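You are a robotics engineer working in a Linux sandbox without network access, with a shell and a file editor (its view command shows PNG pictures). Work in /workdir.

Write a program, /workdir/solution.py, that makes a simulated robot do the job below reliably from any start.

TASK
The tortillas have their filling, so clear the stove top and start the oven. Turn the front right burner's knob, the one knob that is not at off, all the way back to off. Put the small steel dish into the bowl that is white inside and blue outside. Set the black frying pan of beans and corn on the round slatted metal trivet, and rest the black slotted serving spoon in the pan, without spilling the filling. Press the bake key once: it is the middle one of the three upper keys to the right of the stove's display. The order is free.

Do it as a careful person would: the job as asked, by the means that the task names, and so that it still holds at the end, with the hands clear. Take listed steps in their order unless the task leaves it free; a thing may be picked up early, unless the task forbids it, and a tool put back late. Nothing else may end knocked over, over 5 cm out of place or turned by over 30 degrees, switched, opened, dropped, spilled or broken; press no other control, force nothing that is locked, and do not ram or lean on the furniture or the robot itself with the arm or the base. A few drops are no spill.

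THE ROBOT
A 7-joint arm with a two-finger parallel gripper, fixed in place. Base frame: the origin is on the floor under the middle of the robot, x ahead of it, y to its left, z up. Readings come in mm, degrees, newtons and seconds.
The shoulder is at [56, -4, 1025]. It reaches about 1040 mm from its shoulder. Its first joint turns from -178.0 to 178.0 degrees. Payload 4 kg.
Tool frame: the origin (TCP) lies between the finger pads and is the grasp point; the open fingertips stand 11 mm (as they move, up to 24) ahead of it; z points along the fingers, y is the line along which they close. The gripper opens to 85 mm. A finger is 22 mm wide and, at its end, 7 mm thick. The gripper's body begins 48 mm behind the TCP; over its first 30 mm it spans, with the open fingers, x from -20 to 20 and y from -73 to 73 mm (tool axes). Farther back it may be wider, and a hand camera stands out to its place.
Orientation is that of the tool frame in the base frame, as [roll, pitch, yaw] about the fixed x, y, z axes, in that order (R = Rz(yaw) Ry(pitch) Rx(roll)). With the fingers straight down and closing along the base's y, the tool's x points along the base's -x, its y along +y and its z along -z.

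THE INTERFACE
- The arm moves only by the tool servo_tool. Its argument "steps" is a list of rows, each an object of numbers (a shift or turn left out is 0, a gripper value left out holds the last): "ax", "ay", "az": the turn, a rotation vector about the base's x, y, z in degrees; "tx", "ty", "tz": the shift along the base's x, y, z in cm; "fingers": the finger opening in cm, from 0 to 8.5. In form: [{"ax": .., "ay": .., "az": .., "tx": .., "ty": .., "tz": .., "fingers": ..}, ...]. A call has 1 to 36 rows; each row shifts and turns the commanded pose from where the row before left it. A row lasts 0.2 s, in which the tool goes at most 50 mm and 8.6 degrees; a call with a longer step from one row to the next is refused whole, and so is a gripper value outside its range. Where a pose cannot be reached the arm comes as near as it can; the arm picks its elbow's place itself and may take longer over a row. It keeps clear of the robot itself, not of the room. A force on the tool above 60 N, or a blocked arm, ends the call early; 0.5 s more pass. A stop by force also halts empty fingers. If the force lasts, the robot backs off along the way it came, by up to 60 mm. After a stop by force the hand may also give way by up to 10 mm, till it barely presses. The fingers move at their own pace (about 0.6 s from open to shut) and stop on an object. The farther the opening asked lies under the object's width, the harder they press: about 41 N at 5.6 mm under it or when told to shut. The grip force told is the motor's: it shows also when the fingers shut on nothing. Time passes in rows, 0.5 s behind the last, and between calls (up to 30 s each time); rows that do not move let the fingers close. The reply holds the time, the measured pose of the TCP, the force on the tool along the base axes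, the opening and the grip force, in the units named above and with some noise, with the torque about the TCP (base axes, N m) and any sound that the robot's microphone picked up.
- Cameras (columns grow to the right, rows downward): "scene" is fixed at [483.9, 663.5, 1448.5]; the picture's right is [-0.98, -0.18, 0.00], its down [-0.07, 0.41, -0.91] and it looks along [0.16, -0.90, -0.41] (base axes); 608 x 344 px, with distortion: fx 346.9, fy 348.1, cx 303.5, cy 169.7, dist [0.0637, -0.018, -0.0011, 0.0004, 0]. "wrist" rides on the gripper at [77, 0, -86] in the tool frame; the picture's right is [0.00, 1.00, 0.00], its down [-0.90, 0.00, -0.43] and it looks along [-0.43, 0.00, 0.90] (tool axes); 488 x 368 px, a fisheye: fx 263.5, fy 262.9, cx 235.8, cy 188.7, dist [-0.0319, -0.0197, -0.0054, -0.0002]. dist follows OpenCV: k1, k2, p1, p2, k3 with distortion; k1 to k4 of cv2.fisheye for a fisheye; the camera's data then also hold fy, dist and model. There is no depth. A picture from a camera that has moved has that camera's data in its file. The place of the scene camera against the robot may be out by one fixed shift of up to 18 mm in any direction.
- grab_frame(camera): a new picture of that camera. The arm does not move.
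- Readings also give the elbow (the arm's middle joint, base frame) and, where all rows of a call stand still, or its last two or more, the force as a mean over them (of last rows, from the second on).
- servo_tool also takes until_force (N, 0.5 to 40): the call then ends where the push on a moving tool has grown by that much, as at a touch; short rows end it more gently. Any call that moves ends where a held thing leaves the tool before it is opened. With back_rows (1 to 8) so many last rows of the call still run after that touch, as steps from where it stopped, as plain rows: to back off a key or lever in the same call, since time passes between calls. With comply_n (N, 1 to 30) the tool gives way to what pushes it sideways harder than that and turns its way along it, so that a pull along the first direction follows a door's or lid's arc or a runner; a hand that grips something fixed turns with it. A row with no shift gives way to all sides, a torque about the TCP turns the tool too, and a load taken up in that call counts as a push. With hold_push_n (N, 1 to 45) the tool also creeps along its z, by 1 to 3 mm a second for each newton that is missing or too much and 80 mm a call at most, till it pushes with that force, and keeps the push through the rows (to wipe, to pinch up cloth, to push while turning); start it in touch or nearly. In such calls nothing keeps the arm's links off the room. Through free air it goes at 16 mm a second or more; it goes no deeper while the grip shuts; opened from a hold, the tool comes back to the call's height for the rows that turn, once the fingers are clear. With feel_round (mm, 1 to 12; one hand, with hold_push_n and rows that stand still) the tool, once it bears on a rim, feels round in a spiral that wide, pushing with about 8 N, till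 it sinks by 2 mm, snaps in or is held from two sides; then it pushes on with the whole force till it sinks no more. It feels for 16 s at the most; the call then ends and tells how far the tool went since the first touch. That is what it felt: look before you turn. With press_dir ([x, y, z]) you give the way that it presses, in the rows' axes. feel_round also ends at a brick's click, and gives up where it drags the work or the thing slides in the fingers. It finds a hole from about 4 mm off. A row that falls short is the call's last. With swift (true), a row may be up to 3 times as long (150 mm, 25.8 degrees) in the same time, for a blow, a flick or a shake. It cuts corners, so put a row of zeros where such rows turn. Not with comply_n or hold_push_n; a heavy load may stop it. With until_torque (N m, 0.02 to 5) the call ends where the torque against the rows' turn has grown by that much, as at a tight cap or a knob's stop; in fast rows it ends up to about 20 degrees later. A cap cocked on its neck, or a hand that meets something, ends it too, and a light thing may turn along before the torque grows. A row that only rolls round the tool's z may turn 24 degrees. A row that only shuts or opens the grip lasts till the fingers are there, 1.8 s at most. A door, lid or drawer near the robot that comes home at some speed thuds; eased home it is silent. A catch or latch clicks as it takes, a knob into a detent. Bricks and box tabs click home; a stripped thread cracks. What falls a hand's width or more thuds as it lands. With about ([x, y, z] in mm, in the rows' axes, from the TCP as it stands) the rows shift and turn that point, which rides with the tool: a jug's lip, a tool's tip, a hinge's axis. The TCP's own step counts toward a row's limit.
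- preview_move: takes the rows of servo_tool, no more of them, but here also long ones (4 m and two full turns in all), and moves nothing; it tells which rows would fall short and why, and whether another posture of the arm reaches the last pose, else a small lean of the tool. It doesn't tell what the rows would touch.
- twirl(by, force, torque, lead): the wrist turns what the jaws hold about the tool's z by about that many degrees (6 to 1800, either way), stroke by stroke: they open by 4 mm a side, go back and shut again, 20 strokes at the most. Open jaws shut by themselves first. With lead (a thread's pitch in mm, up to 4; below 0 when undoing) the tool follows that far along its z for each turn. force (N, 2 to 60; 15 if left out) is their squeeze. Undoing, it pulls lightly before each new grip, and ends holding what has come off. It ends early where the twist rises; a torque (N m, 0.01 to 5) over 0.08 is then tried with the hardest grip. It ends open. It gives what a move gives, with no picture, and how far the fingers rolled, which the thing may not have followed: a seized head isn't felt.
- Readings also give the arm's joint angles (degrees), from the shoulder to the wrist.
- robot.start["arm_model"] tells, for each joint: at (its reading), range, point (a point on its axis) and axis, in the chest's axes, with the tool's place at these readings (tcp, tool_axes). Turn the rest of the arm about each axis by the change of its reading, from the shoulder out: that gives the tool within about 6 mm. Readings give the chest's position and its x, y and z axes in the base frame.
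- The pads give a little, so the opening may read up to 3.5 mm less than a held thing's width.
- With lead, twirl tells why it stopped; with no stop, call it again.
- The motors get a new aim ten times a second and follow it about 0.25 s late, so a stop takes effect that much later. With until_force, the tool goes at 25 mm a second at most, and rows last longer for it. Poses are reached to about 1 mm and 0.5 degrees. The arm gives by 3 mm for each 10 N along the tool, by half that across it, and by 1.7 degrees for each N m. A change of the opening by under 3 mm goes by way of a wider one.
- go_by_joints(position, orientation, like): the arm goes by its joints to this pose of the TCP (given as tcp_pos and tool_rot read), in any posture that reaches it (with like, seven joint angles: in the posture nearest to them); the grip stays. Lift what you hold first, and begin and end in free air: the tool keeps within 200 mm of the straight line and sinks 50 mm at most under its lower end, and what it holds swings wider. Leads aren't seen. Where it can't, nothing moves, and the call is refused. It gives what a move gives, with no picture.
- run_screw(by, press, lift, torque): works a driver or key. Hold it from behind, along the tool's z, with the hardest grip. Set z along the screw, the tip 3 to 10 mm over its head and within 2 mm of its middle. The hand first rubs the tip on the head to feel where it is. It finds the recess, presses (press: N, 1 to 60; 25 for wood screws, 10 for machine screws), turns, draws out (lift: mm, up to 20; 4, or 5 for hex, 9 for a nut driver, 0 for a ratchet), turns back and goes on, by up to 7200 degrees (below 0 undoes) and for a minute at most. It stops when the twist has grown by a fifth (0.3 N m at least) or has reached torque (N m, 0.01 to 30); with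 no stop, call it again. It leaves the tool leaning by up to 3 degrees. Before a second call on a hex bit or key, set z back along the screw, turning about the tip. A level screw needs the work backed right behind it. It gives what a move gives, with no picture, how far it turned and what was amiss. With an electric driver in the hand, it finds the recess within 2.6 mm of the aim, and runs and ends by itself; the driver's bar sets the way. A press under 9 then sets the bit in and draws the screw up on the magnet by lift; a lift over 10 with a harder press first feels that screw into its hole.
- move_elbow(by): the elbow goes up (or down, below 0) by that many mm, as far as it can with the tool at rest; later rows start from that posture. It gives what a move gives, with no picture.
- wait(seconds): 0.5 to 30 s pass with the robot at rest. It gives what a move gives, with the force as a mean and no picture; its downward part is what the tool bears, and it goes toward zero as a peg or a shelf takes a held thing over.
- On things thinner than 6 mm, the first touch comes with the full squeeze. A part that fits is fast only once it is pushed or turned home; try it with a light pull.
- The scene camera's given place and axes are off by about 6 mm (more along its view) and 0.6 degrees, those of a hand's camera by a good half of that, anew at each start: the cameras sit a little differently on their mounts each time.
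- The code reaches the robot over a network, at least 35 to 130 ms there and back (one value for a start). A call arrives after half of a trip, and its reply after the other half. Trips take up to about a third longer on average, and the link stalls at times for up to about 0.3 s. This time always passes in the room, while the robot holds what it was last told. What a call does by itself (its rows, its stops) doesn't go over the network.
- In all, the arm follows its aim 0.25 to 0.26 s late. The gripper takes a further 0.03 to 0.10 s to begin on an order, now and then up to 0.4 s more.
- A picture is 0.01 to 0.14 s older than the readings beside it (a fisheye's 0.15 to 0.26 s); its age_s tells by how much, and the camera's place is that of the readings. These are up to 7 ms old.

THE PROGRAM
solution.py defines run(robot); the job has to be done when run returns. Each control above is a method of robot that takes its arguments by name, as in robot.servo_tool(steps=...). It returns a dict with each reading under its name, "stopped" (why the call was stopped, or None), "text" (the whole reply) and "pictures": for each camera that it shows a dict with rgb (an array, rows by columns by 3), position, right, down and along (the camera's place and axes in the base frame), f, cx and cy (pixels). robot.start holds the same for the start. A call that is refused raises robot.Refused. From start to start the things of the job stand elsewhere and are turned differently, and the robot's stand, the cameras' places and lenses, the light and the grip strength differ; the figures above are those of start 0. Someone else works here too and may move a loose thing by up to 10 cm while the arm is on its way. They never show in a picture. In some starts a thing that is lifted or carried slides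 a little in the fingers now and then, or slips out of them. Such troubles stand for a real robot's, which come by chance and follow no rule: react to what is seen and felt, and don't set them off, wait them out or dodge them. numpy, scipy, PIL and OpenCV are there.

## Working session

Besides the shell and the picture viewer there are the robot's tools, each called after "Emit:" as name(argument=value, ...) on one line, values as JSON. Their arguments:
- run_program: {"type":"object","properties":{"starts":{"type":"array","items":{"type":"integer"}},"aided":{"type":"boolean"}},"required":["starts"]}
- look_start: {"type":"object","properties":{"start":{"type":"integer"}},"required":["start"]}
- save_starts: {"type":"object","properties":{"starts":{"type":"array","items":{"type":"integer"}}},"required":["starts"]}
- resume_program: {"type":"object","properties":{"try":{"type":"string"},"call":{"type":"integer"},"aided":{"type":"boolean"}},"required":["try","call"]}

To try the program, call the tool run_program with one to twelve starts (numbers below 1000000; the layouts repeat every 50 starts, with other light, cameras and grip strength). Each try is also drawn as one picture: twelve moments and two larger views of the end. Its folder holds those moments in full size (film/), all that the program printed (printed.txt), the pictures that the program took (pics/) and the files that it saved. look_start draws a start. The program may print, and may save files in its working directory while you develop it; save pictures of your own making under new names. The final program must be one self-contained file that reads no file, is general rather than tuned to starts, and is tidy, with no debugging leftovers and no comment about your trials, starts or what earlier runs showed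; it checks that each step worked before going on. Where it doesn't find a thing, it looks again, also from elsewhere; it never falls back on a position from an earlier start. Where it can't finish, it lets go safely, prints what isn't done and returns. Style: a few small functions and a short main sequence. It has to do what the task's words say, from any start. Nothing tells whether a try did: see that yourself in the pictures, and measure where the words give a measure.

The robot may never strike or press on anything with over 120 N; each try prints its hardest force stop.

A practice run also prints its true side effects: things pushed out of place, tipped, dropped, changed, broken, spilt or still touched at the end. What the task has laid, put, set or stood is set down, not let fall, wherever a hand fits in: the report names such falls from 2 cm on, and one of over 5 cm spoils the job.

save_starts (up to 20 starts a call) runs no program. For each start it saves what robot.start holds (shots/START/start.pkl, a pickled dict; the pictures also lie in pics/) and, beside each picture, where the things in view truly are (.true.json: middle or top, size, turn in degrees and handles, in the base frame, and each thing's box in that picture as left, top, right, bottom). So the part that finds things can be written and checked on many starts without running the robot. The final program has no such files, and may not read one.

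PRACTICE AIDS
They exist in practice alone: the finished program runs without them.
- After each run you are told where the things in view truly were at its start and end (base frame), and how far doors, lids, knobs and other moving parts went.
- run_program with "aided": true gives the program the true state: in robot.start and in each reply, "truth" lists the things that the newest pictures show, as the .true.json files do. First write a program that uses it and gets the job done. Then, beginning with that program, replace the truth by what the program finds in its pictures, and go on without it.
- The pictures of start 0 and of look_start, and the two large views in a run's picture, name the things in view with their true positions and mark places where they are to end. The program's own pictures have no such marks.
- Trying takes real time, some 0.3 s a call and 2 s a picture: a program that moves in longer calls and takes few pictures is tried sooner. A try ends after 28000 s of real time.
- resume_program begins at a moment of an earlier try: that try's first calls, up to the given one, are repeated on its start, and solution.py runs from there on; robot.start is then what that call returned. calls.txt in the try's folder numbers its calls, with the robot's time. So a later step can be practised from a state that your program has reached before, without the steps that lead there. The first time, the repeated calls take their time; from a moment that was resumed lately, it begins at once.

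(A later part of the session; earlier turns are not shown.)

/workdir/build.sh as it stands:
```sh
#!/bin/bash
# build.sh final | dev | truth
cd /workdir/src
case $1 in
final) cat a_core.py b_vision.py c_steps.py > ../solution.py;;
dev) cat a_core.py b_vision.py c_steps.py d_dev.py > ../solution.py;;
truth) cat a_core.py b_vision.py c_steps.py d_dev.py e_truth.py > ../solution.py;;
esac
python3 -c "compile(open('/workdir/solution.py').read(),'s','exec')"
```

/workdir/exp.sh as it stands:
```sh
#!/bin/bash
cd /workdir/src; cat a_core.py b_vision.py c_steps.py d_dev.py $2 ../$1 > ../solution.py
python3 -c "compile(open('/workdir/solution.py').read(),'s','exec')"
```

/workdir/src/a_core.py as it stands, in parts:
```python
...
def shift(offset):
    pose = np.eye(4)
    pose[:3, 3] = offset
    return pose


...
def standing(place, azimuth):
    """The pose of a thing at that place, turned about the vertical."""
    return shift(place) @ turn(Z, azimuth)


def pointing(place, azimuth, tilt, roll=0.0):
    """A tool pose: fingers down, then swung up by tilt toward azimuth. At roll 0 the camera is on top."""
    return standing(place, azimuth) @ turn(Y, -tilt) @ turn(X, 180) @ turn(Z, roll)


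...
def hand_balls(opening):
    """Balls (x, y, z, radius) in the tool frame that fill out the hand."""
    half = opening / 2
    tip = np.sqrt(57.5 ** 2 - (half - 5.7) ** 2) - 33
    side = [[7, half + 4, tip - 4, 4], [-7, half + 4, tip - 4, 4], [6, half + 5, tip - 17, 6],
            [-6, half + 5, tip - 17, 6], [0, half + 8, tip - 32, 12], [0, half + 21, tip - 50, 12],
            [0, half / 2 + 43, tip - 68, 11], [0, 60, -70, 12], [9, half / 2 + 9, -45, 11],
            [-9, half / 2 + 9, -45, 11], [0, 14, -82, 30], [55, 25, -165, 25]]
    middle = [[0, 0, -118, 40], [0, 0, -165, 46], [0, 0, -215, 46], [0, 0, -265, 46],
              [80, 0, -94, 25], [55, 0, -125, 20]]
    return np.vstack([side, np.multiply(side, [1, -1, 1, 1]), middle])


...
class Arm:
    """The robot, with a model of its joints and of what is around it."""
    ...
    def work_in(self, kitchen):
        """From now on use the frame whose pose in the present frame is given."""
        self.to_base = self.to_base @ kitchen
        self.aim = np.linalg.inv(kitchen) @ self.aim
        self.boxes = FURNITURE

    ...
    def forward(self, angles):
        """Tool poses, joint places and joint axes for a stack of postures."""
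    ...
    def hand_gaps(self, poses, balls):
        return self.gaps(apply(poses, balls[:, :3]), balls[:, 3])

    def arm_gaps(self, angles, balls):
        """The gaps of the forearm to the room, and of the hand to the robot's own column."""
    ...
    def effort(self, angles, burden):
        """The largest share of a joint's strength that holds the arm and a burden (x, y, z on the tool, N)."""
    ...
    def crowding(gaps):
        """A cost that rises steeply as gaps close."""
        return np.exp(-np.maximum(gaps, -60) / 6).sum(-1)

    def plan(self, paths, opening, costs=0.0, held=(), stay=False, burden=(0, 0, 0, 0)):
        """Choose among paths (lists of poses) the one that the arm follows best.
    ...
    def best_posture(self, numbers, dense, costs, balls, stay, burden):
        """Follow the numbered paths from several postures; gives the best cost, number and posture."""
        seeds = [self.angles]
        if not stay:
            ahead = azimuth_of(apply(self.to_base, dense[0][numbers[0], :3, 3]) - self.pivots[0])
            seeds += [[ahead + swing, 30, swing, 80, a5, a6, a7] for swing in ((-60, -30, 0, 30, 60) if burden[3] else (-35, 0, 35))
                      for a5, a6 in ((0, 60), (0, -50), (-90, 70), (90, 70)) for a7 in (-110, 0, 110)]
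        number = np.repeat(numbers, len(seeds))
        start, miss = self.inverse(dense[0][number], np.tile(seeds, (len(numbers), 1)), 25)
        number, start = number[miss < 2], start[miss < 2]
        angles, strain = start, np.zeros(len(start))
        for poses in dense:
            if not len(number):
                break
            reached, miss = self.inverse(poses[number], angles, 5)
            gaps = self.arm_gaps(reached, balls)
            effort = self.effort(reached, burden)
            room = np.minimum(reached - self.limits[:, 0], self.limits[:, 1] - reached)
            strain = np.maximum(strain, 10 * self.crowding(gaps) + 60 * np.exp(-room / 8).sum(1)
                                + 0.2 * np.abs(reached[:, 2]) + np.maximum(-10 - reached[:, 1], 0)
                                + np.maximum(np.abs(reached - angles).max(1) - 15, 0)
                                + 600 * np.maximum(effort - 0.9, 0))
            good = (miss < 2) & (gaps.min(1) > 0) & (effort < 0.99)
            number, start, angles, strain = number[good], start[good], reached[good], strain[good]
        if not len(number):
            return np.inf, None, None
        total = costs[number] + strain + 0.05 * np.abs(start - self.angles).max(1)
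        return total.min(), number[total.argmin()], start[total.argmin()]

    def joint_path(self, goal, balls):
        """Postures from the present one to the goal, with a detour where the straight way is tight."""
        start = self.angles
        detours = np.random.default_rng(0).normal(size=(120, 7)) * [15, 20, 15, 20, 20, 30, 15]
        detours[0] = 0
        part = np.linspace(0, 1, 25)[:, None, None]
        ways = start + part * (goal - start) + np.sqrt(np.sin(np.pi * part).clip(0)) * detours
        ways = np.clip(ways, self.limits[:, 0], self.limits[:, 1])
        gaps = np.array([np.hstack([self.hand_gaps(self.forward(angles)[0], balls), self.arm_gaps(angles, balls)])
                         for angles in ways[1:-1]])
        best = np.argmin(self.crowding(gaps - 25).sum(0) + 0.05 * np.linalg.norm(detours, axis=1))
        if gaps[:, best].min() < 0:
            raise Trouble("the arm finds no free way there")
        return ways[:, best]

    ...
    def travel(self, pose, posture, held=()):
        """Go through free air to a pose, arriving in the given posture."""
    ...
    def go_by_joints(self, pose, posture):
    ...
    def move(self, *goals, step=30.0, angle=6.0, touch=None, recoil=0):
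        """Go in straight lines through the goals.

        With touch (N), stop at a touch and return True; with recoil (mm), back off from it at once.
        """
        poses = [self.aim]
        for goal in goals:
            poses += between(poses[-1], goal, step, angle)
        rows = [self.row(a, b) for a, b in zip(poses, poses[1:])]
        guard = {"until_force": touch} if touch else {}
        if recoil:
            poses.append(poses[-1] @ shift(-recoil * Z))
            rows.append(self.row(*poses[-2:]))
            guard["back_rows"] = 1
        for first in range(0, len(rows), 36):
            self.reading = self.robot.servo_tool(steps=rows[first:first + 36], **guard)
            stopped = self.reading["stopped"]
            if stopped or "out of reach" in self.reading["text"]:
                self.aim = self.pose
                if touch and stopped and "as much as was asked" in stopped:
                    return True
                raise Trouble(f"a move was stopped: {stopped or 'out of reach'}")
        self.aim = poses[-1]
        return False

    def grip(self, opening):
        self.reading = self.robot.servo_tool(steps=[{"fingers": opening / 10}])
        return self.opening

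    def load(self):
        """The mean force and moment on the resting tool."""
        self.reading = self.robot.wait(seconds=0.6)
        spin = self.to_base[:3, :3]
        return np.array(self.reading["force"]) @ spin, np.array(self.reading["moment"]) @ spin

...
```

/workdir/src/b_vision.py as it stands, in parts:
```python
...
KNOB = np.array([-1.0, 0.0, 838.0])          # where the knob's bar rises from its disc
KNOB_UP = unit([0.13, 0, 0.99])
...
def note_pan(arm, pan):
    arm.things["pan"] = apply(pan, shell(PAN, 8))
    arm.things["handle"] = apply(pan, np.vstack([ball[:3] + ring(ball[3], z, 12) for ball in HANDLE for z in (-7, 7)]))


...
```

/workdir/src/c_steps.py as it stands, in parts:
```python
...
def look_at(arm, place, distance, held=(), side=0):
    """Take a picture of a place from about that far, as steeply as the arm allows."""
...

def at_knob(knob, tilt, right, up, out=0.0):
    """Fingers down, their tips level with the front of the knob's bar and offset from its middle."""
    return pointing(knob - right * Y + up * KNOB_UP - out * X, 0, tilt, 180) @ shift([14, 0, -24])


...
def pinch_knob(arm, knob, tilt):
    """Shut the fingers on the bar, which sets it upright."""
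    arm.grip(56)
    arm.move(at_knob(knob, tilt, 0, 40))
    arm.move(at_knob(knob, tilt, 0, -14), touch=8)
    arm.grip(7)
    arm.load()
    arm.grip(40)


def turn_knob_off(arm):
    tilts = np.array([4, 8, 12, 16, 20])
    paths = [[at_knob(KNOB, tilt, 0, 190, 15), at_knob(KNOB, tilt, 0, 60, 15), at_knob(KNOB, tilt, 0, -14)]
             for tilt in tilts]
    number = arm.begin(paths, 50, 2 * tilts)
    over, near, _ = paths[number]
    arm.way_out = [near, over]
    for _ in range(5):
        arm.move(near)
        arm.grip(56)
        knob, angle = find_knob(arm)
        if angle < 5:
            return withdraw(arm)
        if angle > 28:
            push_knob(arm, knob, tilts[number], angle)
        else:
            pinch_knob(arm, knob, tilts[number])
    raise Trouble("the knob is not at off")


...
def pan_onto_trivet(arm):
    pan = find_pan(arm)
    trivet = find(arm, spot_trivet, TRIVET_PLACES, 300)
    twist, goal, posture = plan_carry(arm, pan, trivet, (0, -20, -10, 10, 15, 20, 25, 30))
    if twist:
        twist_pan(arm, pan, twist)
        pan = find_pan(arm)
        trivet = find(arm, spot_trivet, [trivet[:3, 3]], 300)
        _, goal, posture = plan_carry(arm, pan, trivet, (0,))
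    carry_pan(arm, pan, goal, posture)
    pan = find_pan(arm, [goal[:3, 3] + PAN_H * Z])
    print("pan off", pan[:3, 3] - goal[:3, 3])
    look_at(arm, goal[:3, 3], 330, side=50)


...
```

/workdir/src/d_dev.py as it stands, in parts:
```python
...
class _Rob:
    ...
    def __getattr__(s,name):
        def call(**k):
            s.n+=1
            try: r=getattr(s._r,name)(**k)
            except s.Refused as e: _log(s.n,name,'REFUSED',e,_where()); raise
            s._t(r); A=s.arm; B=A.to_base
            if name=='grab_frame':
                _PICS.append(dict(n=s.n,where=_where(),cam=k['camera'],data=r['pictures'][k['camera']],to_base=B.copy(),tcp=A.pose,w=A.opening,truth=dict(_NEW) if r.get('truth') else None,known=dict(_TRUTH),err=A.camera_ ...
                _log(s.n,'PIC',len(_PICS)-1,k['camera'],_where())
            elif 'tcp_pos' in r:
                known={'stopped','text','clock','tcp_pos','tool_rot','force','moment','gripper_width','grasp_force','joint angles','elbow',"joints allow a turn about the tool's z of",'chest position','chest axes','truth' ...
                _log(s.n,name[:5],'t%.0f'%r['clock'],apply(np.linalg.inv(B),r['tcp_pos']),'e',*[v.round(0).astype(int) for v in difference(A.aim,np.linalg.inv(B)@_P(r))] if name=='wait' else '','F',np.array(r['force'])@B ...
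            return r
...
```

```bash
cd /workdir; grep -h '## knob' runs/012_start[125]/log.txt | tr '\n' ' '; echo; grep -n 'press_bake' runs/012_start1/log.txt | cut -c1-210 | sed -n 3,14p; for s in 1 2 3 5; do grep -B2 -m2 'REFUSED.*travel:3[0-9][0-9]' runs/012_start$s/log.txt | cut -c1-230; done; grep -c REFUSED runs/012*/log.txt; grep -n "def travel" -A16 solution.py | head -18
```

```text
## knob 90.0 ## knob 22.8 ## knob 22.8 ## knob 22.8 ## knob 22.8 ## knob 0.4 ## knob 90.0 ## knob 6.4 ## knob 6.4 ## knob 6.4 ## knob 6.4 ## knob 5.2 ## knob 3.4 ## knob 90.0 ## knob 27.9 ## knob 27.9 ## knob 27.9 ## knob 0.4 
401:354 go_by t512 [ 456.8  190.8 1172.1] e F [-0.7 -0.9 -0.2] M [0.02, -0.01, 0.0] w 85.2 0.2 q [  -2   30  -18   91  -40  -25 -137]   go_by_joints:340<travel:334<begin:350<press_bake_key:787
402:355 servo t513 [ 456.7  190.7 1172.2] e F [0.  0.4 0.3] M [-0.03, 0.03, 0.0] w 50.5 0.0 q [  -2   30  -18   91  -40  -25 -137]   grip:383<press_bake_key:789
403:356 servo t514 [ 525.3  191.1 1160. ] e F [-0.9  0.   0.7] M [-0.01, 0.03, -0.01] w 50.5 0.0 q [   1   38  -14   77  -44  -20 -132]   move:372<press_bake_key:790
404:357 PIC 63 wrist picture:393<find_key:875<press_bake_key:791
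405:358 servo t515 [ 524.7  190.3 1158.9] e F [-0.3 -0.1  0.6] M [-0.05, 0.0, -0.02] w 0.1 18.4 q [   1   38  -14   78  -43  -20 -132]   grip:383<press_bake_key:792
406:359 servo t516 [ 553.7  190.2 1154.1] e F [-0.2  0.   1.7] M [0.03, 0.07, 0.05] w 0.1 17.6 q [   2   42  -12   71  -47  -17 -129]   move:372<press_bake_key:793
407:360 PIC 64 wrist picture:393<press_bake_key:794
408:361 servo t520 [ 546.9  189.7 1151.2] e F [-0.3  0.8  0. ] M [0.01, 0.03, 0.0] w 0.1 18.3 q [   1   42  -14   73  -45  -19 -130]  {'a touch in row 11; it went on from row 14': '', 'heard': 'click'} move:372
409:362 servo t522 [ 448.   190.5 1172.4] e F [0.7 0.  0.3] M [0.0, -0.03, 0.0] w 0.1 17.7 q [  -3   29  -21   93  -40  -26 -136]   move:372<withdraw:523<press_bake_key:796
410:363 PIC 65 wrist picture:393<press_bake_key:797
411:364 go_by t524 [ 457.4  190.3 1171.1] e F [-0.2  0.2  0.2] M [0.01, -0.03, -0.06] w 0.1 17.7 q [  -2   30  -18   91  -40  -25 -137]   go_by_joints:340<travel:334<begin:350<press_bake_key:787
412:365 servo t525 [ 457.6  189.9 1172. ] e F [-0.5  0.2  0.9] M [0.02, 0.03, -0.01] w 49.9 0.0 q [  -2   30  -18   91  -40  -25 -137]   grip:383<press_bake_key:789
83 servo t123 [ 362.6  243.5 1062.1] e F [-0.3  0.1 -0.3] M [-0.03, 0.03, 0.04] w 4.3 18.4 q [  25   32   -3   80 -125  -46   60]   move:372<pick:497<pick_dish:592<dish_into_bowl:618
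84 go_by t127 [ 346.4  352.1 1221.8] e F [-0.8  0.2 -1.3] M [-0.02, -0.01, -0.08] w 4.3 19.0 q [  14   17  -13   92 -100  -10   42]   go_by_joints:340<travel:330<begin:350<look_at:447<find:454
85 go_by_joints REFUSED it found no way there; nothing moved go_by_joints:340<travel:330<begin:350<look_at:447<find:454
86 go_by_joints REFUSED it found no way there; nothing moved go_by_joints:340<travel:330<begin:350<look_at:447<find:454
## seen frying pan [  32. -373.  986.] -95.0
225 go_by t368 [ -49.7 -266.1 1167.8] e F [ 0.  -0.2  0.7] M [0.03, -0.01, 0.03] w 85.3 0.0 q [-40 -11   3  97 -10  80 -34]   go_by_joints:340<travel:330<begin:350<look_at:447<pan_onto_trivet:773
226 go_by_joints REFUSED it found no way there; nothing moved go_by_joints:340<travel:330<begin:350<look_at:447<pan_onto_trivet:773
227 go_by_joints REFUSED it found no way there; nothing moved go_by_joints:340<travel:330<begin:350<look_at:447<pan_onto_trivet:773
5 go_by t14 [  20.1    1.3 1111.5] e F [-0.6  0.1  0.2] M [0.02, -0.01, -0.01] w 85.2 0.0 q [ 83  10  59  88  -8  89 -38]   go_by_joints:340<travel:330<begin:350<turn_knob_off:562
6 go_by t17 [  13.2    1.7 1087.8] e F [ 0.1  0.4 -0.5] M [0.04, -0.01, 0.01] w 85.2 0.1 q [ 95  10  74  94 -10  84 -75]   go_by_joints:340<travel:330<begin:350<turn_knob_off:562
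7 go_by_joints REFUSED it found no way there; nothing moved go_by_joints:340<travel:330<begin:350<turn_knob_off:562
8 go_by_joints REFUSED it found no way there; nothing moved go_by_joints:340<travel:330<begin:350<turn_knob_off:562
65 servo t91 [391.3 263.  974.4] e F [ 0.1  0.9 -0.4] M [-0.02, 0.01, 0.01] w 5.3 19.9 q [-11  35   2  93 111 -42 -37]   move:372<pick:496<pick_dish:592<dish_into_bowl:618
66 servo t92 [ 368.8  241.7 1060.8] e F [-0.3 -0.6 -0.6] M [0.03, 0.0, 0.02] w 5.3 19.6 q [-11  27   6  89 120 -52 -49]   move:372<pick:497<pick_dish:592<dish_into_bowl:618
67 go_by_joints REFUSED it found no way there; nothing moved go_by_joints:340<travel:330<begin:350<look_at:447<find:454
68 go_by t98 [ 304.7    9.3 1710.5] e F [ 0.8 -0.5 -1.3] M [0.03, 0.02, 0.02] w 5.3 19.0 q [-24   8  14  51  97 -33 -52]   go_by_joints:340<travel:330<begin:350<look_at:447<find:454
69 go_by_joints REFUSED it found no way there; nothing moved go_by_joints:340<travel:330<begin:350<look_at:447<find:454
runs/012_start1/log.txt:57
runs/012_start2/log.txt:28
runs/012_start3/log.txt:41
runs/012_start5/log.txt:50
324:    def travel(self, pose, posture, held=()):
325-        """Go through free air to a pose, arriving in the given posture."""
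326-        way = self.joint_path(posture, np.vstack([hand_balls(self.opening), np.reshape(held, (-1, 4))]))
327-        for angles in way[1:-1]:
328-            if np.abs(angles - self.angles).max() > 30 and np.abs(angles - posture).max() > 12:
329-                try:
330-                    self.go_by_joints(self.forward(angles[None])[0][0], angles)
331-                except self.robot.Refused:
332-                    continue
333-        try:
334-            self.go_by_joints(pose, posture)
335-        except self.robot.Refused as refusal:
336-            raise Trouble(f"the arm refused a move: {refusal}") from None
337-
338-    def go_by_joints(self, pose, posture):
339-        goal = self.to_base @ pose
340-        self.reading = self.robot.go_by_joints(
```

```bash
cd /workdir; grep -n 'knob' runs/012_start1/log.txt | cut -c1-175 | sed -n 8,24p; grep -h heard runs/012_start*/log.txt | grep -v press_bake | grep -o "{.*" | cut -c1-120 | sort | uniq -c
cat > x2.py <<'E'
def _run0(robot):
    arm=Arm(robot); arm.work_in(standing([337,188,0],45))
    q0=arm.angles; P0=arm.pose
    def tr(q,like=None):
        q=np.array(q,float); P=arm.forward(q[None])[0][0]
        try: arm.go_by_joints(P,q if like is None else np.array(like,float)); print('ok ',q,arm.angles-q); back=True
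        except robot.Refused as e: print('REF',q,P[:3,3]); back=False
        if back:
            try: arm.go_by_joints(P0,q0)
            except robot.Refused: print('cannot go back')
    print(q0)
    for d in ([0,0,0,0,0,0,-10],[0,0,0,0,0,0,-37],[12,0,15,6,-2,-5,0],[6,0,8,3,-1,-2,-18],[12,0,15,6,-2,-5,-37],[-20,0,-20,0,0,0,0],[-74,0,-74,0,0,0,-37]): tr(q0+d)
    tilts=np.array([4, 8, 12, 16, 20]); note_pan(arm,standing([176,51,946],-95))
    paths = [[at_knob(KNOB, tilt, 0, 190, 15), at_knob(KNOB, tilt, 0, 60, 15), at_knob(KNOB, tilt, 0, -14)] for tilt in tilts]
    print(arm.plan(paths,50,2*tilts))
E
./exp.sh x2.py
```

```text
8:8 go_by t23 [  -7.2   -0.2 1049.1] e F [-0.5 -0.5  0.6] M [0.0, -0.02, 0.02] w 85.1 0.1 q [  -8    0   12  107   -1   70 -159]   go_by_joints:340<travel:334<begin:350<turn_k
9:9 servo t24 [-22.8   1.  920.6] e F [-0.4 -0.2  0.7] M [-0.01, 0.0, 0.0] w 85.1 0.1 q [ -10    7   13  126   -4   44 -154]   move:372<turn_knob_off:566
10:10 servo t26 [-22.3   1.1 921. ] e F [ 0.6 -0.3  0.4] M [0.0, -0.01, 0.02] w 55.8 0.1 q [ -10    7   13  125   -4   44 -154]   grip:383<turn_knob_off:567
11:11 PIC 0 wrist picture:393<find_knob:874<turn_knob_off:568
12:## knob 90.0
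13:12 servo t28 [-22.3   1.1 920.9] e F [ 0.   0.2 -0.5] M [0.05, -0.01, 0.0] w 0.0 16.1 q [ -10    7   13  125   -4   44 -154]   grip:383<push_knob:542<turn_knob_off:572
14:13 servo t29 [-14.2 -21.8 876.4] e F [-0.8 -0.5  0.3] M [0.02, 0.0, 0.03] w 0.0 16.2 q [ -17   15   10  127   -7   35 -148]   move:372<push_knob:543<turn_knob_off:572
15:14 servo t31 [-18.6 -19.5 851. ] e F [-1.9 -5.5  2.5] M [-0.03, 0.08, 0.05] w 0.0 15.8 q [ -17   18   10  130   -9   29 -147]   move:372<push_knob:544<turn_knob_off:572
16:15 servo t32 [-11.4 -19.5 900. ] e F [-1.9 -0.2 -1.7] M [-0.03, -0.21, 0.06] w 0.0 16.3 q [ -15   12   11  125   -6   40 -150]   move:372<push_knob:545<turn_knob_off:572
17:16 servo t33 [-24.1  -0.5 919.5] e F [ 0.2 -0.1  0.2] M [-0.02, 0.0, 0.03] w 0.0 15.7 q [ -12    7   11  126   -4   43 -154]   move:372<turn_knob_off:566
18:17 servo t34 [-24.   -0.6 919.3] e F [-0.1  0.4 -0.6] M [0.03, 0.01, -0.01] w 56.9 0.1 q [ -12    7   11  126   -4   43 -154]   grip:383<turn_knob_off:567
19:18 PIC 1 wrist picture:393<find_knob:874<turn_knob_off:568
20:## knob 22.8
21:19 servo t35 [-24.   -0.6 919.3] e F [ 1.4  0.1 -0.7] M [-0.01, -0.01, -0.02] w 56.9 0.0 q [ -12    7   11  126   -4   43 -154]   grip:383<pinch_knob:550<turn_knob_off:574
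22:20 servo t36 [-11.4  -1.4 907.4] e F [-8.   0.5 15.1] M [0.28, -1.41, 0.1] w 56.9 0.0 q [ -13    9   11  127   -7   39 -151]   move:372<pinch_knob:551<turn_knob_off:574
23:21 servo t37 [ -9.7  -1.7 906.7] e F [ 0.3 -0.1 -0.1] M [0.0, 0.0, -0.05] w 56.9 0.1 q [ -13    9   11  128   -8   37 -150] stopped in row 1: the force on the tool changed 
24:22 servo t38 [ -9.7  -1.5 907.2] e F [-0.4  0.7  0.1] M [0.02, -0.02, 0.02] w 6.5 0.0 q [ -13    9   11  128   -7   37 -151]   grip:383<pinch_knob:553<turn_knob_off:574
```

Emit:
resume_program(try="012_start3", call=6)

```text
start 3: the program ran to its end; ended at 48 s after 14 calls; force stops 0; side effects: none; picture: runs/013_start3/film.png
truly, at the start (base frame, mm): front right burner knob middle [337.0, 188.0, 838.0], turned to 90.0 degrees (shut 0.0, open 180.0); small steel dish middle [345.0, 570.0, 924.0], turned -60.0 degrees; frying pan middle [496.0, 284.0, 999.0], turned -45.0 degrees; trivet middle [643.0, -50.0, 924.0], turned 82.0 degrees; black slotted spoon middle [810.0, 81.0, 930.0], turned -45.0 degrees; bake key middle [619.0, 739.0, 1144.0], slid to -0.0 (shut 0.0, open 2.0); back right burner knob middle [281.0, 244.0, 838.0], turned to 0.0 degrees (shut 0.0, open 180.0)
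truly, at the end (base frame, mm): front right burner knob middle [337.0, 188.0, 838.0], turned to 90.0 degrees (shut 0.0, open 180.0); small steel dish middle [345.0, 570.0, 924.0], turned -60.0 degrees; frying pan middle [496.0, 284.0, 999.0], turned -45.0 degrees; trivet middle [643.0, -50.0, 924.0], turned 82.0 degrees; black slotted spoon middle [810.0, 81.0, 930.0], turned -45.0 degrees; bake key middle [619.0, 739.0, 1144.0], slid to -0.0 (shut 0.0, open 2.0); back right burner knob middle [281.0, 244.0, 838.0], turned to 0.0 degrees (shut 0.0, open 180.0); right grate middle [503.0, 437.0, 927.0], turned -45.0 degrees; purple knitted towel middle [282.0, 177.0, 695.0]; back right burner cap middle [586.0, 520.0, 930.0], turned -45.0 degrees
truly, parts that move: front right burner knob turns from 0 (shut) to 180 (open) degrees: 90 at the start, 90 to 90 on the way, 90 at the end; bake key slides from 0 (shut) to 2 (open) mm: -0 at the start, -0 to -0 on the way, -0 at the end; back right burner knob turns from 0 (shut) to 180 (open) degrees: 0 at the start, 0 to 0 on the way, 0 at the end
[ 95.5  10.8  74.3  94.3 -10.7  84.1 -74.6]
ok  [ 95.5  10.8  74.3  94.3 -10.7  84.1 -84.6] [-0.2 -0.1 -0.1  0.  -0.1  0.  -0.1]
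ok  [  95.5   10.8   74.3   94.3  -10.7   84.1 -111.6] [-0.7 -0.4 -1.3  0.   0.4 -0.2 -0.6]
ok  [107.5  10.8  89.3 100.3 -12.7  79.1 -74.6] [-0.6 -0.6 -1.5 -0.1  0.8 -0.2 -1.3]
ok  [101.5  10.8  82.3  97.3 -11.7  82.1 -92.6] [-1.5 -1.2 -3.   0.   1.3 -0.5 -1.7]
ok  [ 107.5   10.8   89.3  100.3  -12.7   79.1 -111.6] [-1.  -0.1 -1.1 -0.2  0.1  0.2 -0.2]
ok  [ 75.5  10.8  54.3  94.3 -10.7  84.1 -74.6] [-2.1 -0.2 -2.7 -0.2  0.5  0.  -0.8]
ok  [  21.5   10.8    0.3   94.3  -10.7   84.1 -111.6] [ 1.2 -0.1  1.3  0.1 -0.1 -0.1  0.4]
(np.int64(0), array([ 119.9,   13.6,  104.3,  107.1,  -15.8,   73.3, -146.5]))
```

```bash
cd /workdir && sed -n 1,12p runs/012_start3/log.txt | cut -c1-150; sed -i "s/_log(s.n,name,'REFUSED',e,_where())/_log(s.n,name,'REFUSED',e,{a:np.round(b).tolist() for a,b in k.items() if a!='steps'},_where())/" src/d_dev.py
cat > x2.py <<'E'
def _run0(robot):
    arm=Arm(robot); arm.work_in(standing([337,188,0],45))
    q0=arm.angles; P0=arm.pose; G=np.array([ 119.9,   13.6,  104.3,  107.1,  -15.8,   73.3, -146.5])
    def tr(q,like=None):
        q=np.array(q,float); P=arm.forward(q[None])[0][0]
        try: arm.go_by_joints(P,q if like is None else np.array(like,float)); print('ok ',q,arm.angles-q); back=True
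        except robot.Refused as e: print('REF',q,P[:3,3]); back=False
        if back:
            try: arm.go_by_joints(P0,q0)
            except robot.Refused: print('cannot go back')
    for f in (.5,.6,.7,.8,1): tr(q0+f*(G-q0))
    tr(G*[1,1,1,1,1,1,0]); tr(G,[15,0,0,107,0,73,-146]); tr(G,[60,5,45,107,-5,73,-146])
E
./exp.sh x2.py
```

```text
1 go_by t4 [   4.8   -5.8 1242.1] e F [ 0.3  0.1 -0.7] M [-0.05, 0.02, 0.03] w 85.2 0.1 q [ 38   7   6  62  -1 112 110]   go_by_joints:340<travel:330<
2 go_by t6 [  15.3   -4.  1205.8] e F [-0.1 -0.4  0.2] M [-0.0, -0.04, 0.0] w 85.2 0.0 q [ 49   8  19  69  -3 106  73]   go_by_joints:340<travel:330<b
3 go_by t9 [  21.6   -2.1 1170.7] e F [ 0.1  0.5 -0.5] M [-0.01, 0.01, 0.01] w 85.2 0.1 q [ 60   9  32  75  -5 101  36]   go_by_joints:340<travel:330<
4 go_by t12 [  22.4    0.1 1139.4] e F [ 0.5  0.2 -0.2] M [-0.01, -0.01, 0.0] w 85.2 0.0 q [70  9 45 82 -7 95 -1]   go_by_joints:340<travel:330<begin:
5 go_by t14 [  20.1    1.3 1111.5] e F [-0.6  0.1  0.2] M [0.02, -0.01, -0.01] w 85.2 0.0 q [ 83  10  59  88  -8  89 -38]   go_by_joints:340<travel:33
6 go_by t17 [  13.2    1.7 1087.8] e F [ 0.1  0.4 -0.5] M [0.04, -0.01, 0.01] w 85.2 0.1 q [ 95  10  74  94 -10  84 -75]   go_by_joints:340<travel:330
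7 go_by_joints REFUSED it found no way there; nothing moved go_by_joints:340<travel:330<begin:350<turn_knob_off:562
8 go_by_joints REFUSED it found no way there; nothing moved go_by_joints:340<travel:330<begin:350<turn_knob_off:562
9 go_by_joints REFUSED it found no way there; nothing moved go_by_joints:340<travel:330<begin:350<turn_knob_off:562
10 go_by_joints REFUSED it found no way there; nothing moved go_by_joints:340<travel:334<begin:350<turn_knob_off:562
11 go_by t20 [   5.4    1.2 1067.6] e F [0.1 0.6 0.4] M [0.01, 0.01, -0.04] w 85.2 0.1 q [ 106   12   88  100  -13   79 -107]   go_by_joints:340<trave
12 go_by_joints REFUSED it found no way there; nothing moved go_by_joints:340<travel:334<begin:350<turn_knob_off:562
```

Emit:
resume_program(try="012_start3", call=6)

```text
start 3: the program ran to its end; ended at 39 s after 10 calls; force stops 0; side effects: none; picture: runs/014_start3/film.png
truly, at the start (base frame, mm): front right burner knob middle [337.0, 188.0, 838.0], turned to 90.0 degrees (shut 0.0, open 180.0); small steel dish middle [345.0, 570.0, 924.0], turned -60.0 degrees; frying pan middle [496.0, 284.0, 999.0], turned -45.0 degrees; trivet middle [643.0, -50.0, 924.0], turned 82.0 degrees; black slotted spoon middle [810.0, 81.0, 930.0], turned -45.0 degrees; bake key middle [619.0, 739.0, 1144.0], slid to -0.0 (shut 0.0, open 2.0); back right burner knob middle [281.0, 244.0, 838.0], turned to 0.0 degrees (shut 0.0, open 180.0)
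truly, at the end (base frame, mm): front right burner knob middle [337.0, 188.0, 838.0], turned to 90.0 degrees (shut 0.0, open 180.0); small steel dish middle [345.0, 570.0, 924.0], turned -60.0 degrees; frying pan middle [496.0, 284.0, 999.0], turned -45.0 degrees; trivet middle [643.0, -50.0, 924.0], turned 82.0 degrees; black slotted spoon middle [810.0, 81.0, 930.0], turned -45.0 degrees; bake key middle [619.0, 739.0, 1144.0], slid to -0.0 (shut 0.0, open 2.0); back right burner knob middle [281.0, 244.0, 838.0], turned to 0.0 degrees (shut 0.0, open 180.0); right grate middle [503.0, 437.0, 927.0], turned -45.0 degrees; purple knitted towel middle [282.0, 177.0, 695.0]; back right burner cap middle [586.0, 520.0, 930.0], turned -45.0 degrees
truly, parts that move: front right burner knob turns from 0 (shut) to 180 (open) degrees: 90 at the start, 90 to 90 on the way, 90 at the end; bake key slides from 0 (shut) to 2 (open) mm: -0 at the start, -0 to -0 on the way, -0 at the end; back right burner knob turns from 0 (shut) to 180 (open) degrees: 0 at the start, 0 to 0 on the way, 0 at the end
REF [ 107.7   12.2   89.3  100.7  -13.2   78.7 -110.5] [   4.4    0.5 1065.9]
REF [ 110.1   12.5   92.3  102.   -13.8   77.6 -117.7] [   2.3    0.4 1062.3]
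REF [ 112.6   12.8   95.3  103.3  -14.3   76.5 -124.9] [   0.1    0.2 1058.8]
REF [ 115.    13.    98.3  104.5  -14.8   75.5 -132.1] [  -2.1   -0.  1055.6]
REF [ 119.9   13.6  104.3  107.1  -15.8   73.3 -146.5] [  -6.7   -0.4 1049.6]
REF [119.9  13.6 104.3 107.1 -15.8  73.3  -0. ] [  -6.7   -0.3 1049.6]
ok  [ 119.9   13.6  104.3  107.1  -15.8   73.3 -146.5] [-80.9 -12.9 -97.9  -1.7  14.7  -3.1 -20.7]
ok  [ 119.9   13.6  104.3  107.1  -15.8   73.3 -146.5] [-36.7 -14.5 -54.1  -0.4  15.8  -3.5 -21.2]
```

```bash
cd /workdir && cat > x3.py <<'E'
def _run0(robot):
    arm=Arm(robot); arm.work_in(standing([337,188,0],45)); note_pan(arm,standing([176,51,946],-95))
    rng=np.random.default_rng(1); balls=hand_balls(85); R=[]
    while len(R)<500:
        q0=arm.angles; q=np.clip(q0+rng.uniform(-32,32,7),[-60,-25,-110,10,-170,-114,-170],[140,85,110,142,170,114,170])
        way=np.linspace(q0,q,6)[1:]; P=arm.forward(way)[0]
        if min(arm.hand_gaps(P,balls).min(),arm.arm_gaps(way,balls).min())<30 or P[-1,2,3]>1500 or arm.effort(way,(0,0,0,0)).max()>.9: continue
        try: arm.go_by_joints(P[-1],q); R.append((1,q0,q,arm.angles,P[-1]))
        except robot.Refused as e: R.append((0,q0,q,q0,P[-1]))
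    _pk.dump(R,open('walk.pkl','wb')); print(sum(r[0] for r in R))
E
./exp.sh x3.py
```

```text
(no output)
```

Emit:
resume_program(try="012_start3", call=2)

```text
start 3: the program ran to its end; ended at 968 s after 500 calls; force stops 0; side effects: none; picture: runs/015_start3/film.png
truly, at the start (base frame, mm): front right burner knob middle [337.0, 188.0, 838.0], turned to 90.0 degrees (shut 0.0, open 180.0); small steel dish middle [345.0, 570.0, 924.0], turned -60.0 degrees; frying pan middle [496.0, 284.0, 999.0], turned -45.0 degrees; trivet middle [643.0, -50.0, 924.0], turned 82.0 degrees; black slotted spoon middle [810.0, 81.0, 930.0], turned -45.0 degrees; bake key middle [619.0, 739.0, 1144.0], slid to -0.0 (shut 0.0, open 2.0); back right burner knob middle [281.0, 244.0, 838.0], turned to 0.0 degrees (shut 0.0, open 180.0)
truly, at the end (base frame, mm): front right burner knob middle [337.0, 188.0, 838.0], turned to 90.0 degrees (shut 0.0, open 180.0); small steel dish middle [345.0, 570.0, 924.0], turned -60.0 degrees; frying pan middle [496.0, 284.0, 999.0], turned -45.0 degrees; trivet middle [643.0, -50.0, 924.0], turned 82.0 degrees; black slotted spoon middle [810.0, 81.0, 930.0], turned -45.0 degrees; bake key middle [619.0, 739.0, 1144.0], slid to -0.0 (shut 0.0, open 2.0)
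truly, parts that move: front right burner knob turns from 0 (shut) to 180 (open) degrees: 90 at the start, 90 to 90 on the way, 90 at the end; bake key slides from 0 (shut) to 2 (open) mm: -0 at the start, -0 to -0 on the way, -0 at the end; back right burner knob turns from 0 (shut) to 180 (open) degrees: 0 at the start, 0 to 0 on the way, 0 at the end; back left burner knob turns from 0 (shut) to 180 (open) degrees: 0 at the start, 0 to 0 on the way, 0 at the end; front left burner knob turns from 0 (shut) to 180 (open) degrees: 0 at the start, 0 to 0 on the way, 0 at the end; key lock key slides from 0 (shut) to 2 (open) mm: -0 at the start, -0 to -0 on the way, -0 at the end; broil key slides from 0 (shut) to 2 (open) mm: -0 at the start, -0 to -0 on the way, -0 at the end; off key slides from 0 (shut) to 2 (open) mm: -0 at the start, -0 to -0 on the way, -0 at the end
415
```

```bash
cd /workdir && python3 - <<'E'
import pickle,numpy as np,glob,offline
np.set_printoptions(suppress=True,precision=0,linewidth=200)
R=pickle.load(open(sorted(glob.glob('runs/*/walk.pkl'))[-1],'rb'))
g=offline.load('a_core'); A=offline.arm(g,3)
bad=[r for r in R if not r[0]]; print(len(bad),len(R))
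for r in bad[:28]:
    P,pl,ax=A.forward(r[2][None]); print(r[2],'tcp',r[4][:3,3],'z',np.round(r[4][2,2],1),'elb',pl[0,3]-A.shoulder,'wr',pl[0,5]-A.shoulder)
d=np.array([np.abs(r[3]-r[2]).max() for r in R if r[0]]); print(np.percentile(d,[50,90,99,100]))
E
```

```text
85 500
[109.  70. 101.  71.  42.  30. 124.] tcp [ 361.  169. 1383.] z 0.5 elb [189. 357. 136.] wr [487. 297. 217.]
[ 80.  82.  85.  47.  49.  50. 128.] tcp [ 480.   13. 1236.] z 0.5 elb [348. 238.  53.] wr [656. 174.  56.]
[133.  26.  73.  90.  22.  99. 123.] tcp [ -29.   98. 1159.] z -0.6 elb [ 16. 193. 376.] wr [317. 276. 335.]
[ 98.  50.  60. 142.  47.  80.  28.] tcp [-250. -115. 1142.] z 0.3 elb [206. 261. 264.] wr [261.  61.  28.]
[-45. -22.  13. 142. 164.  56.  19.] tcp [-513. -297. 1377.] z 0.4 elb [ -5. 164. 390.] wr [ -43. -106.  233.]
[-41. -20.  -8. 142. 127.  64.  12.] tcp [-464. -300. 1331.] z 0.3 elb [-15. 146. 396.] wr [  39. -113.  227.]
[-20.  46.  48. 108. 139. 101.  -7.] tcp [-472. -505. 1360.] z 0.8 elb [ 125. -275.  289.] wr [ -42. -431.   73.]
[132.   9.  12. 142. 129. -44.  -2.] tcp [-432.  309.  898.] z -0.9 elb [ 11.  74. 415.] wr [ 53. 220. 140.]
[140.  14.   5. 127. 123.   9. -24.] tcp [-285.  575.  971.] z -0.7 elb [ -2. 105. 409.] wr [ -2. 304. 165.]
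[126. -25.  -3. 139.  20. -19.   4.] tcp [-325.  481. 1248.] z -0.1 elb [ -21. -172.  381.] wr [  6. 115. 255.]
[136. -14.  -2. 106.  79.  -7.  24.] tcp [-388.  577. 1424.] z -0.0 elb [   8. -100.  407.] wr [-11. 214. 400.]
[140.   5.  16. 142.  58. -23.  15.] tcp [-350.  495.  976.] z -0.7 elb [  4.  43. 419.] wr [ 37. 213. 156.]
[140. -21.   6. 138.  20.   9.   3.] tcp [-309.  446. 1095.] z -0.6 elb [  20. -143.  393.] wr [  9. 137. 250.]
[ 79. -25. -19. 142.  37.  -8.  14.] tcp [-120.  396. 1138.] z -0.4 elb [-144. -100.  381.] wr [ 40. 108. 232.]
[107. -24. -19. 135.  28.  -6. -43.] tcp [-294.  482. 1200.] z -0.3 elb [ -75. -153.  382.] wr [-13. 132. 264.]
[108. -15. -33. 122.  32.  -9. -36.] tcp [-438.  554. 1253.] z -0.2 elb [-42. -96. 406.] wr [-63. 199. 299.]
[ 96.  52. -15. 142. -11.   5. -55.] tcp [-315.  236.  699.] z -0.9 elb [214. 260. 259.] wr [119. 231. -39.]
[ 77.  57. -34. 142. -37.  16. -92.] tcp [-412.  273.  773.] z -0.7 elb [301. 187. 233.] wr [138. 218. -34.]
[101.  16. -31.  90. -55.  17. -87.] tcp [-327.  738. 1239.] z -0.4 elb [ 71.  97. 405.] wr [ 76. 402. 328.]
[  89.   13.  -19.  118.   -6.   45. -120.] tcp [-195.  395.  930.] z -1.0 elb [ 71.  65. 411.] wr [162. 289. 210.]
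[ 93.  12.  16. 142. -22.  50. -79.] tcp [-269.  197.  874.] z -0.9 elb [ 64.  66. 412.] wr [189. 133. 131.]
[114.  18. -24. 136.   4.  17. -87.] tcp [-358.  377.  848.] z -1.0 elb [ 52. 120. 402.] wr [  5. 265. 126.]
[108.  -5. -21. 114. -22.  30. -74.] tcp [-348.  531. 1117.] z -0.7 elb [-12. -34. 419.] wr [ 13. 263. 317.]
[ 99.  24. -36. 138. -45.  45. -57.] tcp [-511.  271.  914.] z -0.7 elb [103. 134. 387.] wr [ 33. 260. 108.]
[138.  23.  46.  57.  19.  28. -95.] tcp [  84.  667. 1460.] z -0.1 elb [  0. 171. 387.] wr [173. 420. 472.]
[107.  37. -12.  67.  21.  53. -45.] tcp [ -34.  686. 1012.] z -0.9 elb [124. 228. 335.] wr [205. 523. 264.]
[123.  38. -24.  89. -79.  28. -76.] tcp [-563.  745. 1046.] z -0.4 elb [ 62. 257. 332.] wr [-23. 505. 158.]
[ 109.   59. -100.   81.  -97.   -3.  -13.] tcp [-694.  673. 1377.] z 0.2 elb [170. 319. 225.] wr [-100.  462.  300.]
[ 2.  6. 18. 41.]
```

```bash
cd /workdir && python3 - <<'E'
import pickle,numpy as np,glob,offline,cv2
np.set_printoptions(suppress=True,precision=0,linewidth=200)
R=pickle.load(open(sorted(glob.glob('runs/*/walk.pkl'))[-1],'rb'))
g=offline.load('a_core'); A=offline.arm(g,3); A.to_base=np.eye(4)
ok=np.array([r[0] for r in R])>0; Q=np.array([r[2] for r in R]); Q0=np.array([r[1] for r in R]); Qr=np.array([r[3] for r in R])
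P,pl,ax=A.forward(Q); P0=A.forward(Q0)[0]
F={f'q{i+1}':Q[:,i] for i in range(7)}; F.update({f'|q{i+1}|':abs(Q[:,i]) for i in range(7)})
for n,v in (('tcp',P[:,:3,3]),('elb',pl[:,3]),('wr',pl[:,5]),('tz',P[:,:3,2]*100)):
    for i in range(3): F[n+'xyz'[i]]=v[:,i]
    F[n+'r']=np.linalg.norm(v-A.shoulder,axis=1); F[n+'az']=np.degrees(np.arctan2(v[:,1],v[:,0]-60))
F['dist']=np.linalg.norm(P[:,:3,3]-P0[:,:3,3],axis=1); F['dq']=abs(Q-Q0).max(1)
rest=np.ones(len(R),bool)
for it in range(5):
    best=[]
    for n,v in F.items():
        for s in (1,-1):
            x=s*v[rest]; o=ok[rest]; idx=np.argsort(-x); sc=np.cumsum(np.where(o[idx],-1,1)); k=sc.argmax(); best.append((sc[k],n,s,s*x[idx[k]],k+1))
    best.sort(reverse=True); print(best[:3],(~ok[rest]).sum()); b=best[0]; rest&=~(b[2]*F[b[1]]>=b[2]*b[3])
for i in np.where(rest&~ok)[0][:14]: print(Q0[i],Q[i],P[i,:3,3])
print('big dev'); 
for i in np.argsort(-abs(Qr-Q).max(1)*ok)[:8]: print(Q[i],Qr[i]-Q[i])
E
```

```text
[(np.int64(10), 'wraz', 1, np.float64(107.23105051985914), np.int64(74)), (np.int64(8), 'tcpaz', 1, np.float64(127.67414493683172), np.int64(66)), (np.int64(6), '|q4|', 1, np.float64(142.0), np.int64(22))] 85
[(np.int64(3), 'tcpaz', 1, np.float64(145.0006862413376), np.int64(5)), (np.int64(2), 'q6', -1, np.float64(-114.0), np.int64(2)), (np.int64(1), '|q4|', 1, np.float64(142.0), np.int64(1))] 43
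[(np.int64(2), '|q4|', 1, np.float64(142.0), np.int64(4)), (np.int64(2), 'q4', 1, np.float64(142.0), np.int64(4)), (np.int64(1), '|q7|', 1, np.float64(170.0), np.int64(1))] 39
[(np.int64(1), '|q1|', -1, np.float64(0.23933357259731025), np.int64(1)), (np.int64(1), 'wrx', 1, np.float64(782.4181243054858), np.int64(1)), (np.int64(1), 'tzz', 1, np.float64(70.14189584968442), np.int64(5))] 31
[(np.int64(1), 'tzz', 1, np.float64(70.14189584968442), np.int64(5)), (np.int64(1), 'tzr', -1, np.float64(956.065534543065), np.int64(5)), (np.int64(1), 'tcpaz', -1, np.float64(-144.20173519472036), np.int64(1))] 30
[102.  51.  93.  80.  26.  61. 127.] [109.  70. 101.  71.  42.  30. 124.] [ 472.  563. 1383.]
[100.  71.  80.  69.  20.  72. 127.] [ 80.  82.  85.  47.  49.  50. 128.] [ 668.  537. 1236.]
[105.  56.  97.  98.  48.  93. 138.] [133.  26.  73.  90.  22.  99. 123.] [ 247.  236. 1159.]
[ 94.  32.  -7. 120. -26.  35. -91.] [  89.   13.  -19.  118.   -6.   45. -120.] [-80. 329. 930.]
[  34.   -1.  -13.   83.  -94. -112. -158.] [   4.   -6.  -14.  112.  -88. -100. -162.] [ 352. -216. 1389.]
[ -38.    5.   17.   90.  -84.  -80. -143.] [ -58.  -13.   28.   73. -104.  -95. -146.] [-268. -237. 1479.]
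[ -51.   67.   73.   83. -153.   75.  -84.] [ -31.   85.   44.   70. -170.  101.  -78.] [ 716. -459.  951.]
[ -63.   67.   33.  142. -170.   99. -135.] [ -60.   72.   24.  119. -168.  113. -126.] [ 317. -588.  910.]
[ -24.   34.   20.   49.  -83. -114. -129.] [  -6.   60.   30.   50.  -92. -114. -109.] [ 484. -370. 1296.]
[ -24.   34.   20.   49.  -83. -114. -129.] [ -37.   50.   19.   81.  -79. -114. -158.] [ 219. -519. 1289.]
[  24.   43.  -60.   59.  -66.   82. -153.] [  32.   59.  -72.   90.  -95.   57. -147.] [  58.  623. 1348.]
[ -15.    7.    2.   84.  -10.  114. -170.] [  -8.  -24.  -25.   89.   -2.   93. -170.] [ 269.  112. 1236.]
[ -40.   16.  -18.   89.   19.  114. -142.] [ -43.  -14.   -1.   87.   37.  114. -169.] [  54. -223. 1275.]
[-16.  57.  86.  12.   1. 113. -88.] [-35.  81.  99.  10.  -2. 114. -91.] [ 326. -575. 1143.]
big dev
[  21.   61. -101.   59.  -25.   64. -170.] [  3. -18.  41.  -0. -41.  18.  17.]
[ -60.   69.   51.  113. -170.  114. -134.] [-16. -10. -26.  -1.  18.  -8.  25.]
[ -60.   66.   76.   44. -160.   79.  -97.] [ -4.  -6. -21.  -0.  17.  -4.   8.]
[ -60.   59.   44.  135. -170.  114. -157.] [-13.  -7. -20.  -0.   8.  -4.  18.]
[119.  60. -99.  80. -78. -27. -11.] [ -1. -12.  18.   0.  -8.  16.  -7.]
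[ -60.   48.  -99.   94. -108.    5. -116.] [ -1.  -8.  10.  -0.  10.  11. -18.]
[  13.   -2.  -21.   68. -111.  -82. -147.] [15. -0. 14.  0.  1. -1. -0.]
[  61.    0.   69.  138. -145.   79. -157.] [-14.   0. -14.  -0.  -0.  -0.   0.]
```

```bash
cd /workdir; python3 - <<'E'
p='/workdir/src/a_core.py'; s=open(p).read()
old=s[s.index("    def travel(self"):s.index("    def go_by_joints")]
new='''    def travel(self, pose, posture, held=()):
        """Go through free air to a pose, arriving in the given posture."""
        way = self.joint_path(posture, np.vstack([hand_balls(self.opening), np.reshape(held, (-1, 4))]))
        poses, last = [*self.forward(way[:-1])[0], pose], 0
        for number, angles in enumerate(way):
            if number == len(way) - 1 or (np.abs(angles - way[last]).max() > 28 and np.abs(angles - posture).max() > 10):
                try:
                    self.go_by_joints(poses[number], angles)
                except self.robot.Refused:
                    self.move(*poses[last + 1:number + 1])
                last = number

'''
s=s.replace(old,new)
s=s.replace("[0, 14, -82, 30], [55, 25, -165, 25]]","[0, 6, -92, 42], [55, 25, -165, 25]]")
s=s.replace('''                if touch and stopped and "as much as was asked" in stopped:
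                    return True
''','''                if touch and stopped and "as much as was asked" in stopped:
                    return True
''')
s=s.replace('''            stopped = self.reading["stopped"]
            if stopped or''','''            stopped = self.reading["stopped"]
            if "a touch in row" in self.reading["text"]:
                self.aim = self.pose
                return True
            if stopped or''')
s=s.replace('''        best = np.argmin(self.crowding(gaps - 25).sum(0) + 0.05 * np.linalg.norm(detours, axis=1))
''','''        tools = np.array([self.forward(angles)[0][:, :3, 3] for angles in ways])
        length = np.linalg.norm(np.diff(tools, axis=0), axis=2).sum(0)
        best = np.argmin(self.crowding(gaps - 25).sum(0) + 0.03 * np.linalg.norm(detours, axis=1) + 0.01 * length)
''')
s=s.replace("+ 600 * np.maximum(effort - 0.9, 0))","+ 600 * np.maximum(effort - 0.9, 0) + 8 * (reached[:, 5] < 10))")
s=s.replace("for a5, a6 in ((0, 60), (0, -50), (-90, 70), (90, 70))","for a5, a6 in ((0, 60), (0, -50), (-70, 60), (70, 60))")
open(p,'w').write(s)
p='/workdir/src/c_steps.py'; s=open(p).read()
s=s.replace('''def at_knob(knob, tilt, right, up, out=0.0):
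    """Fingers down, their tips level with the front of the knob's bar and offset from its middle."""
    return pointing(knob - right * Y + up * KNOB_UP - out * X, 0, tilt, 180) @ shift([14, 0, -24])
''','''def at_knob(knob, tilt, right, up):
    """Fingers down before the knob, their tips offset from the middle of its bar; higher up, farther out."""
    out = np.interp(up, [8, 60, 190], [0, 25, 35])
    return pointing(knob - right * Y + up * KNOB_UP - out * X, 0, tilt, 180) @ shift([14, 0, -24])
''')
s=s.replace("[[at_knob(KNOB, tilt, 0, 190, 15), at_knob(KNOB, tilt, 0, 60, 15), at_knob(KNOB, tilt, 0, -14)]\n             for tilt in tilts]","[[at_knob(KNOB, tilt, 0, up) for up in (190, 60, 8, -14)] for tilt in tilts]")
s=s.replace("over, near, _ = paths[number]\n    arm.way_out = [near, over]\n    for _ in range(5)","over, near = paths[number][:2]\n    arm.way_out = [near, over]\n    for _ in range(5)")
s=s.replace("arm.move(at_knob(knob, tilt, 0, -14), touch=8)\n    arm.grip(7)\n    arm.load()\n    arm.grip(40)","arm.move(at_knob(knob, tilt, 0, 8), at_knob(knob, tilt, 0, -14), touch=8)\n    arm.grip(7)\n    arm.load()\n    arm.grip(40)\n    arm.move(at_knob(knob, tilt, 0, 8))")
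s=s.replace("    look_at(arm, goal[:3, 3], 330, side=50)\n","    look_at(arm, goal[:3, 3], 330, side=30)\n")
open(p,'w').write(s)
E
./build.sh truth
cat > rep.py <<'E'
"""rep.py RUN : short report of a run's logs"""
import sys,glob,re
for d in sorted(glob.glob(f'/workdir/runs/{sys.argv[1]}*')):
    L=open(d+'/log.txt').read().split('\n')
    print(d.split('/')[-1],'refused',sum('REFUSED' in l for l in L),'knob',[l.split()[2] for l in L if l.startswith('## knob')],'heard',[(l.split()[0],re.search(r"'heard': '([^']*)",l).group(1),l.split('<')[-1][:12]) for l in L if "'heard'" in l])
E
```

```text
(no output)
```

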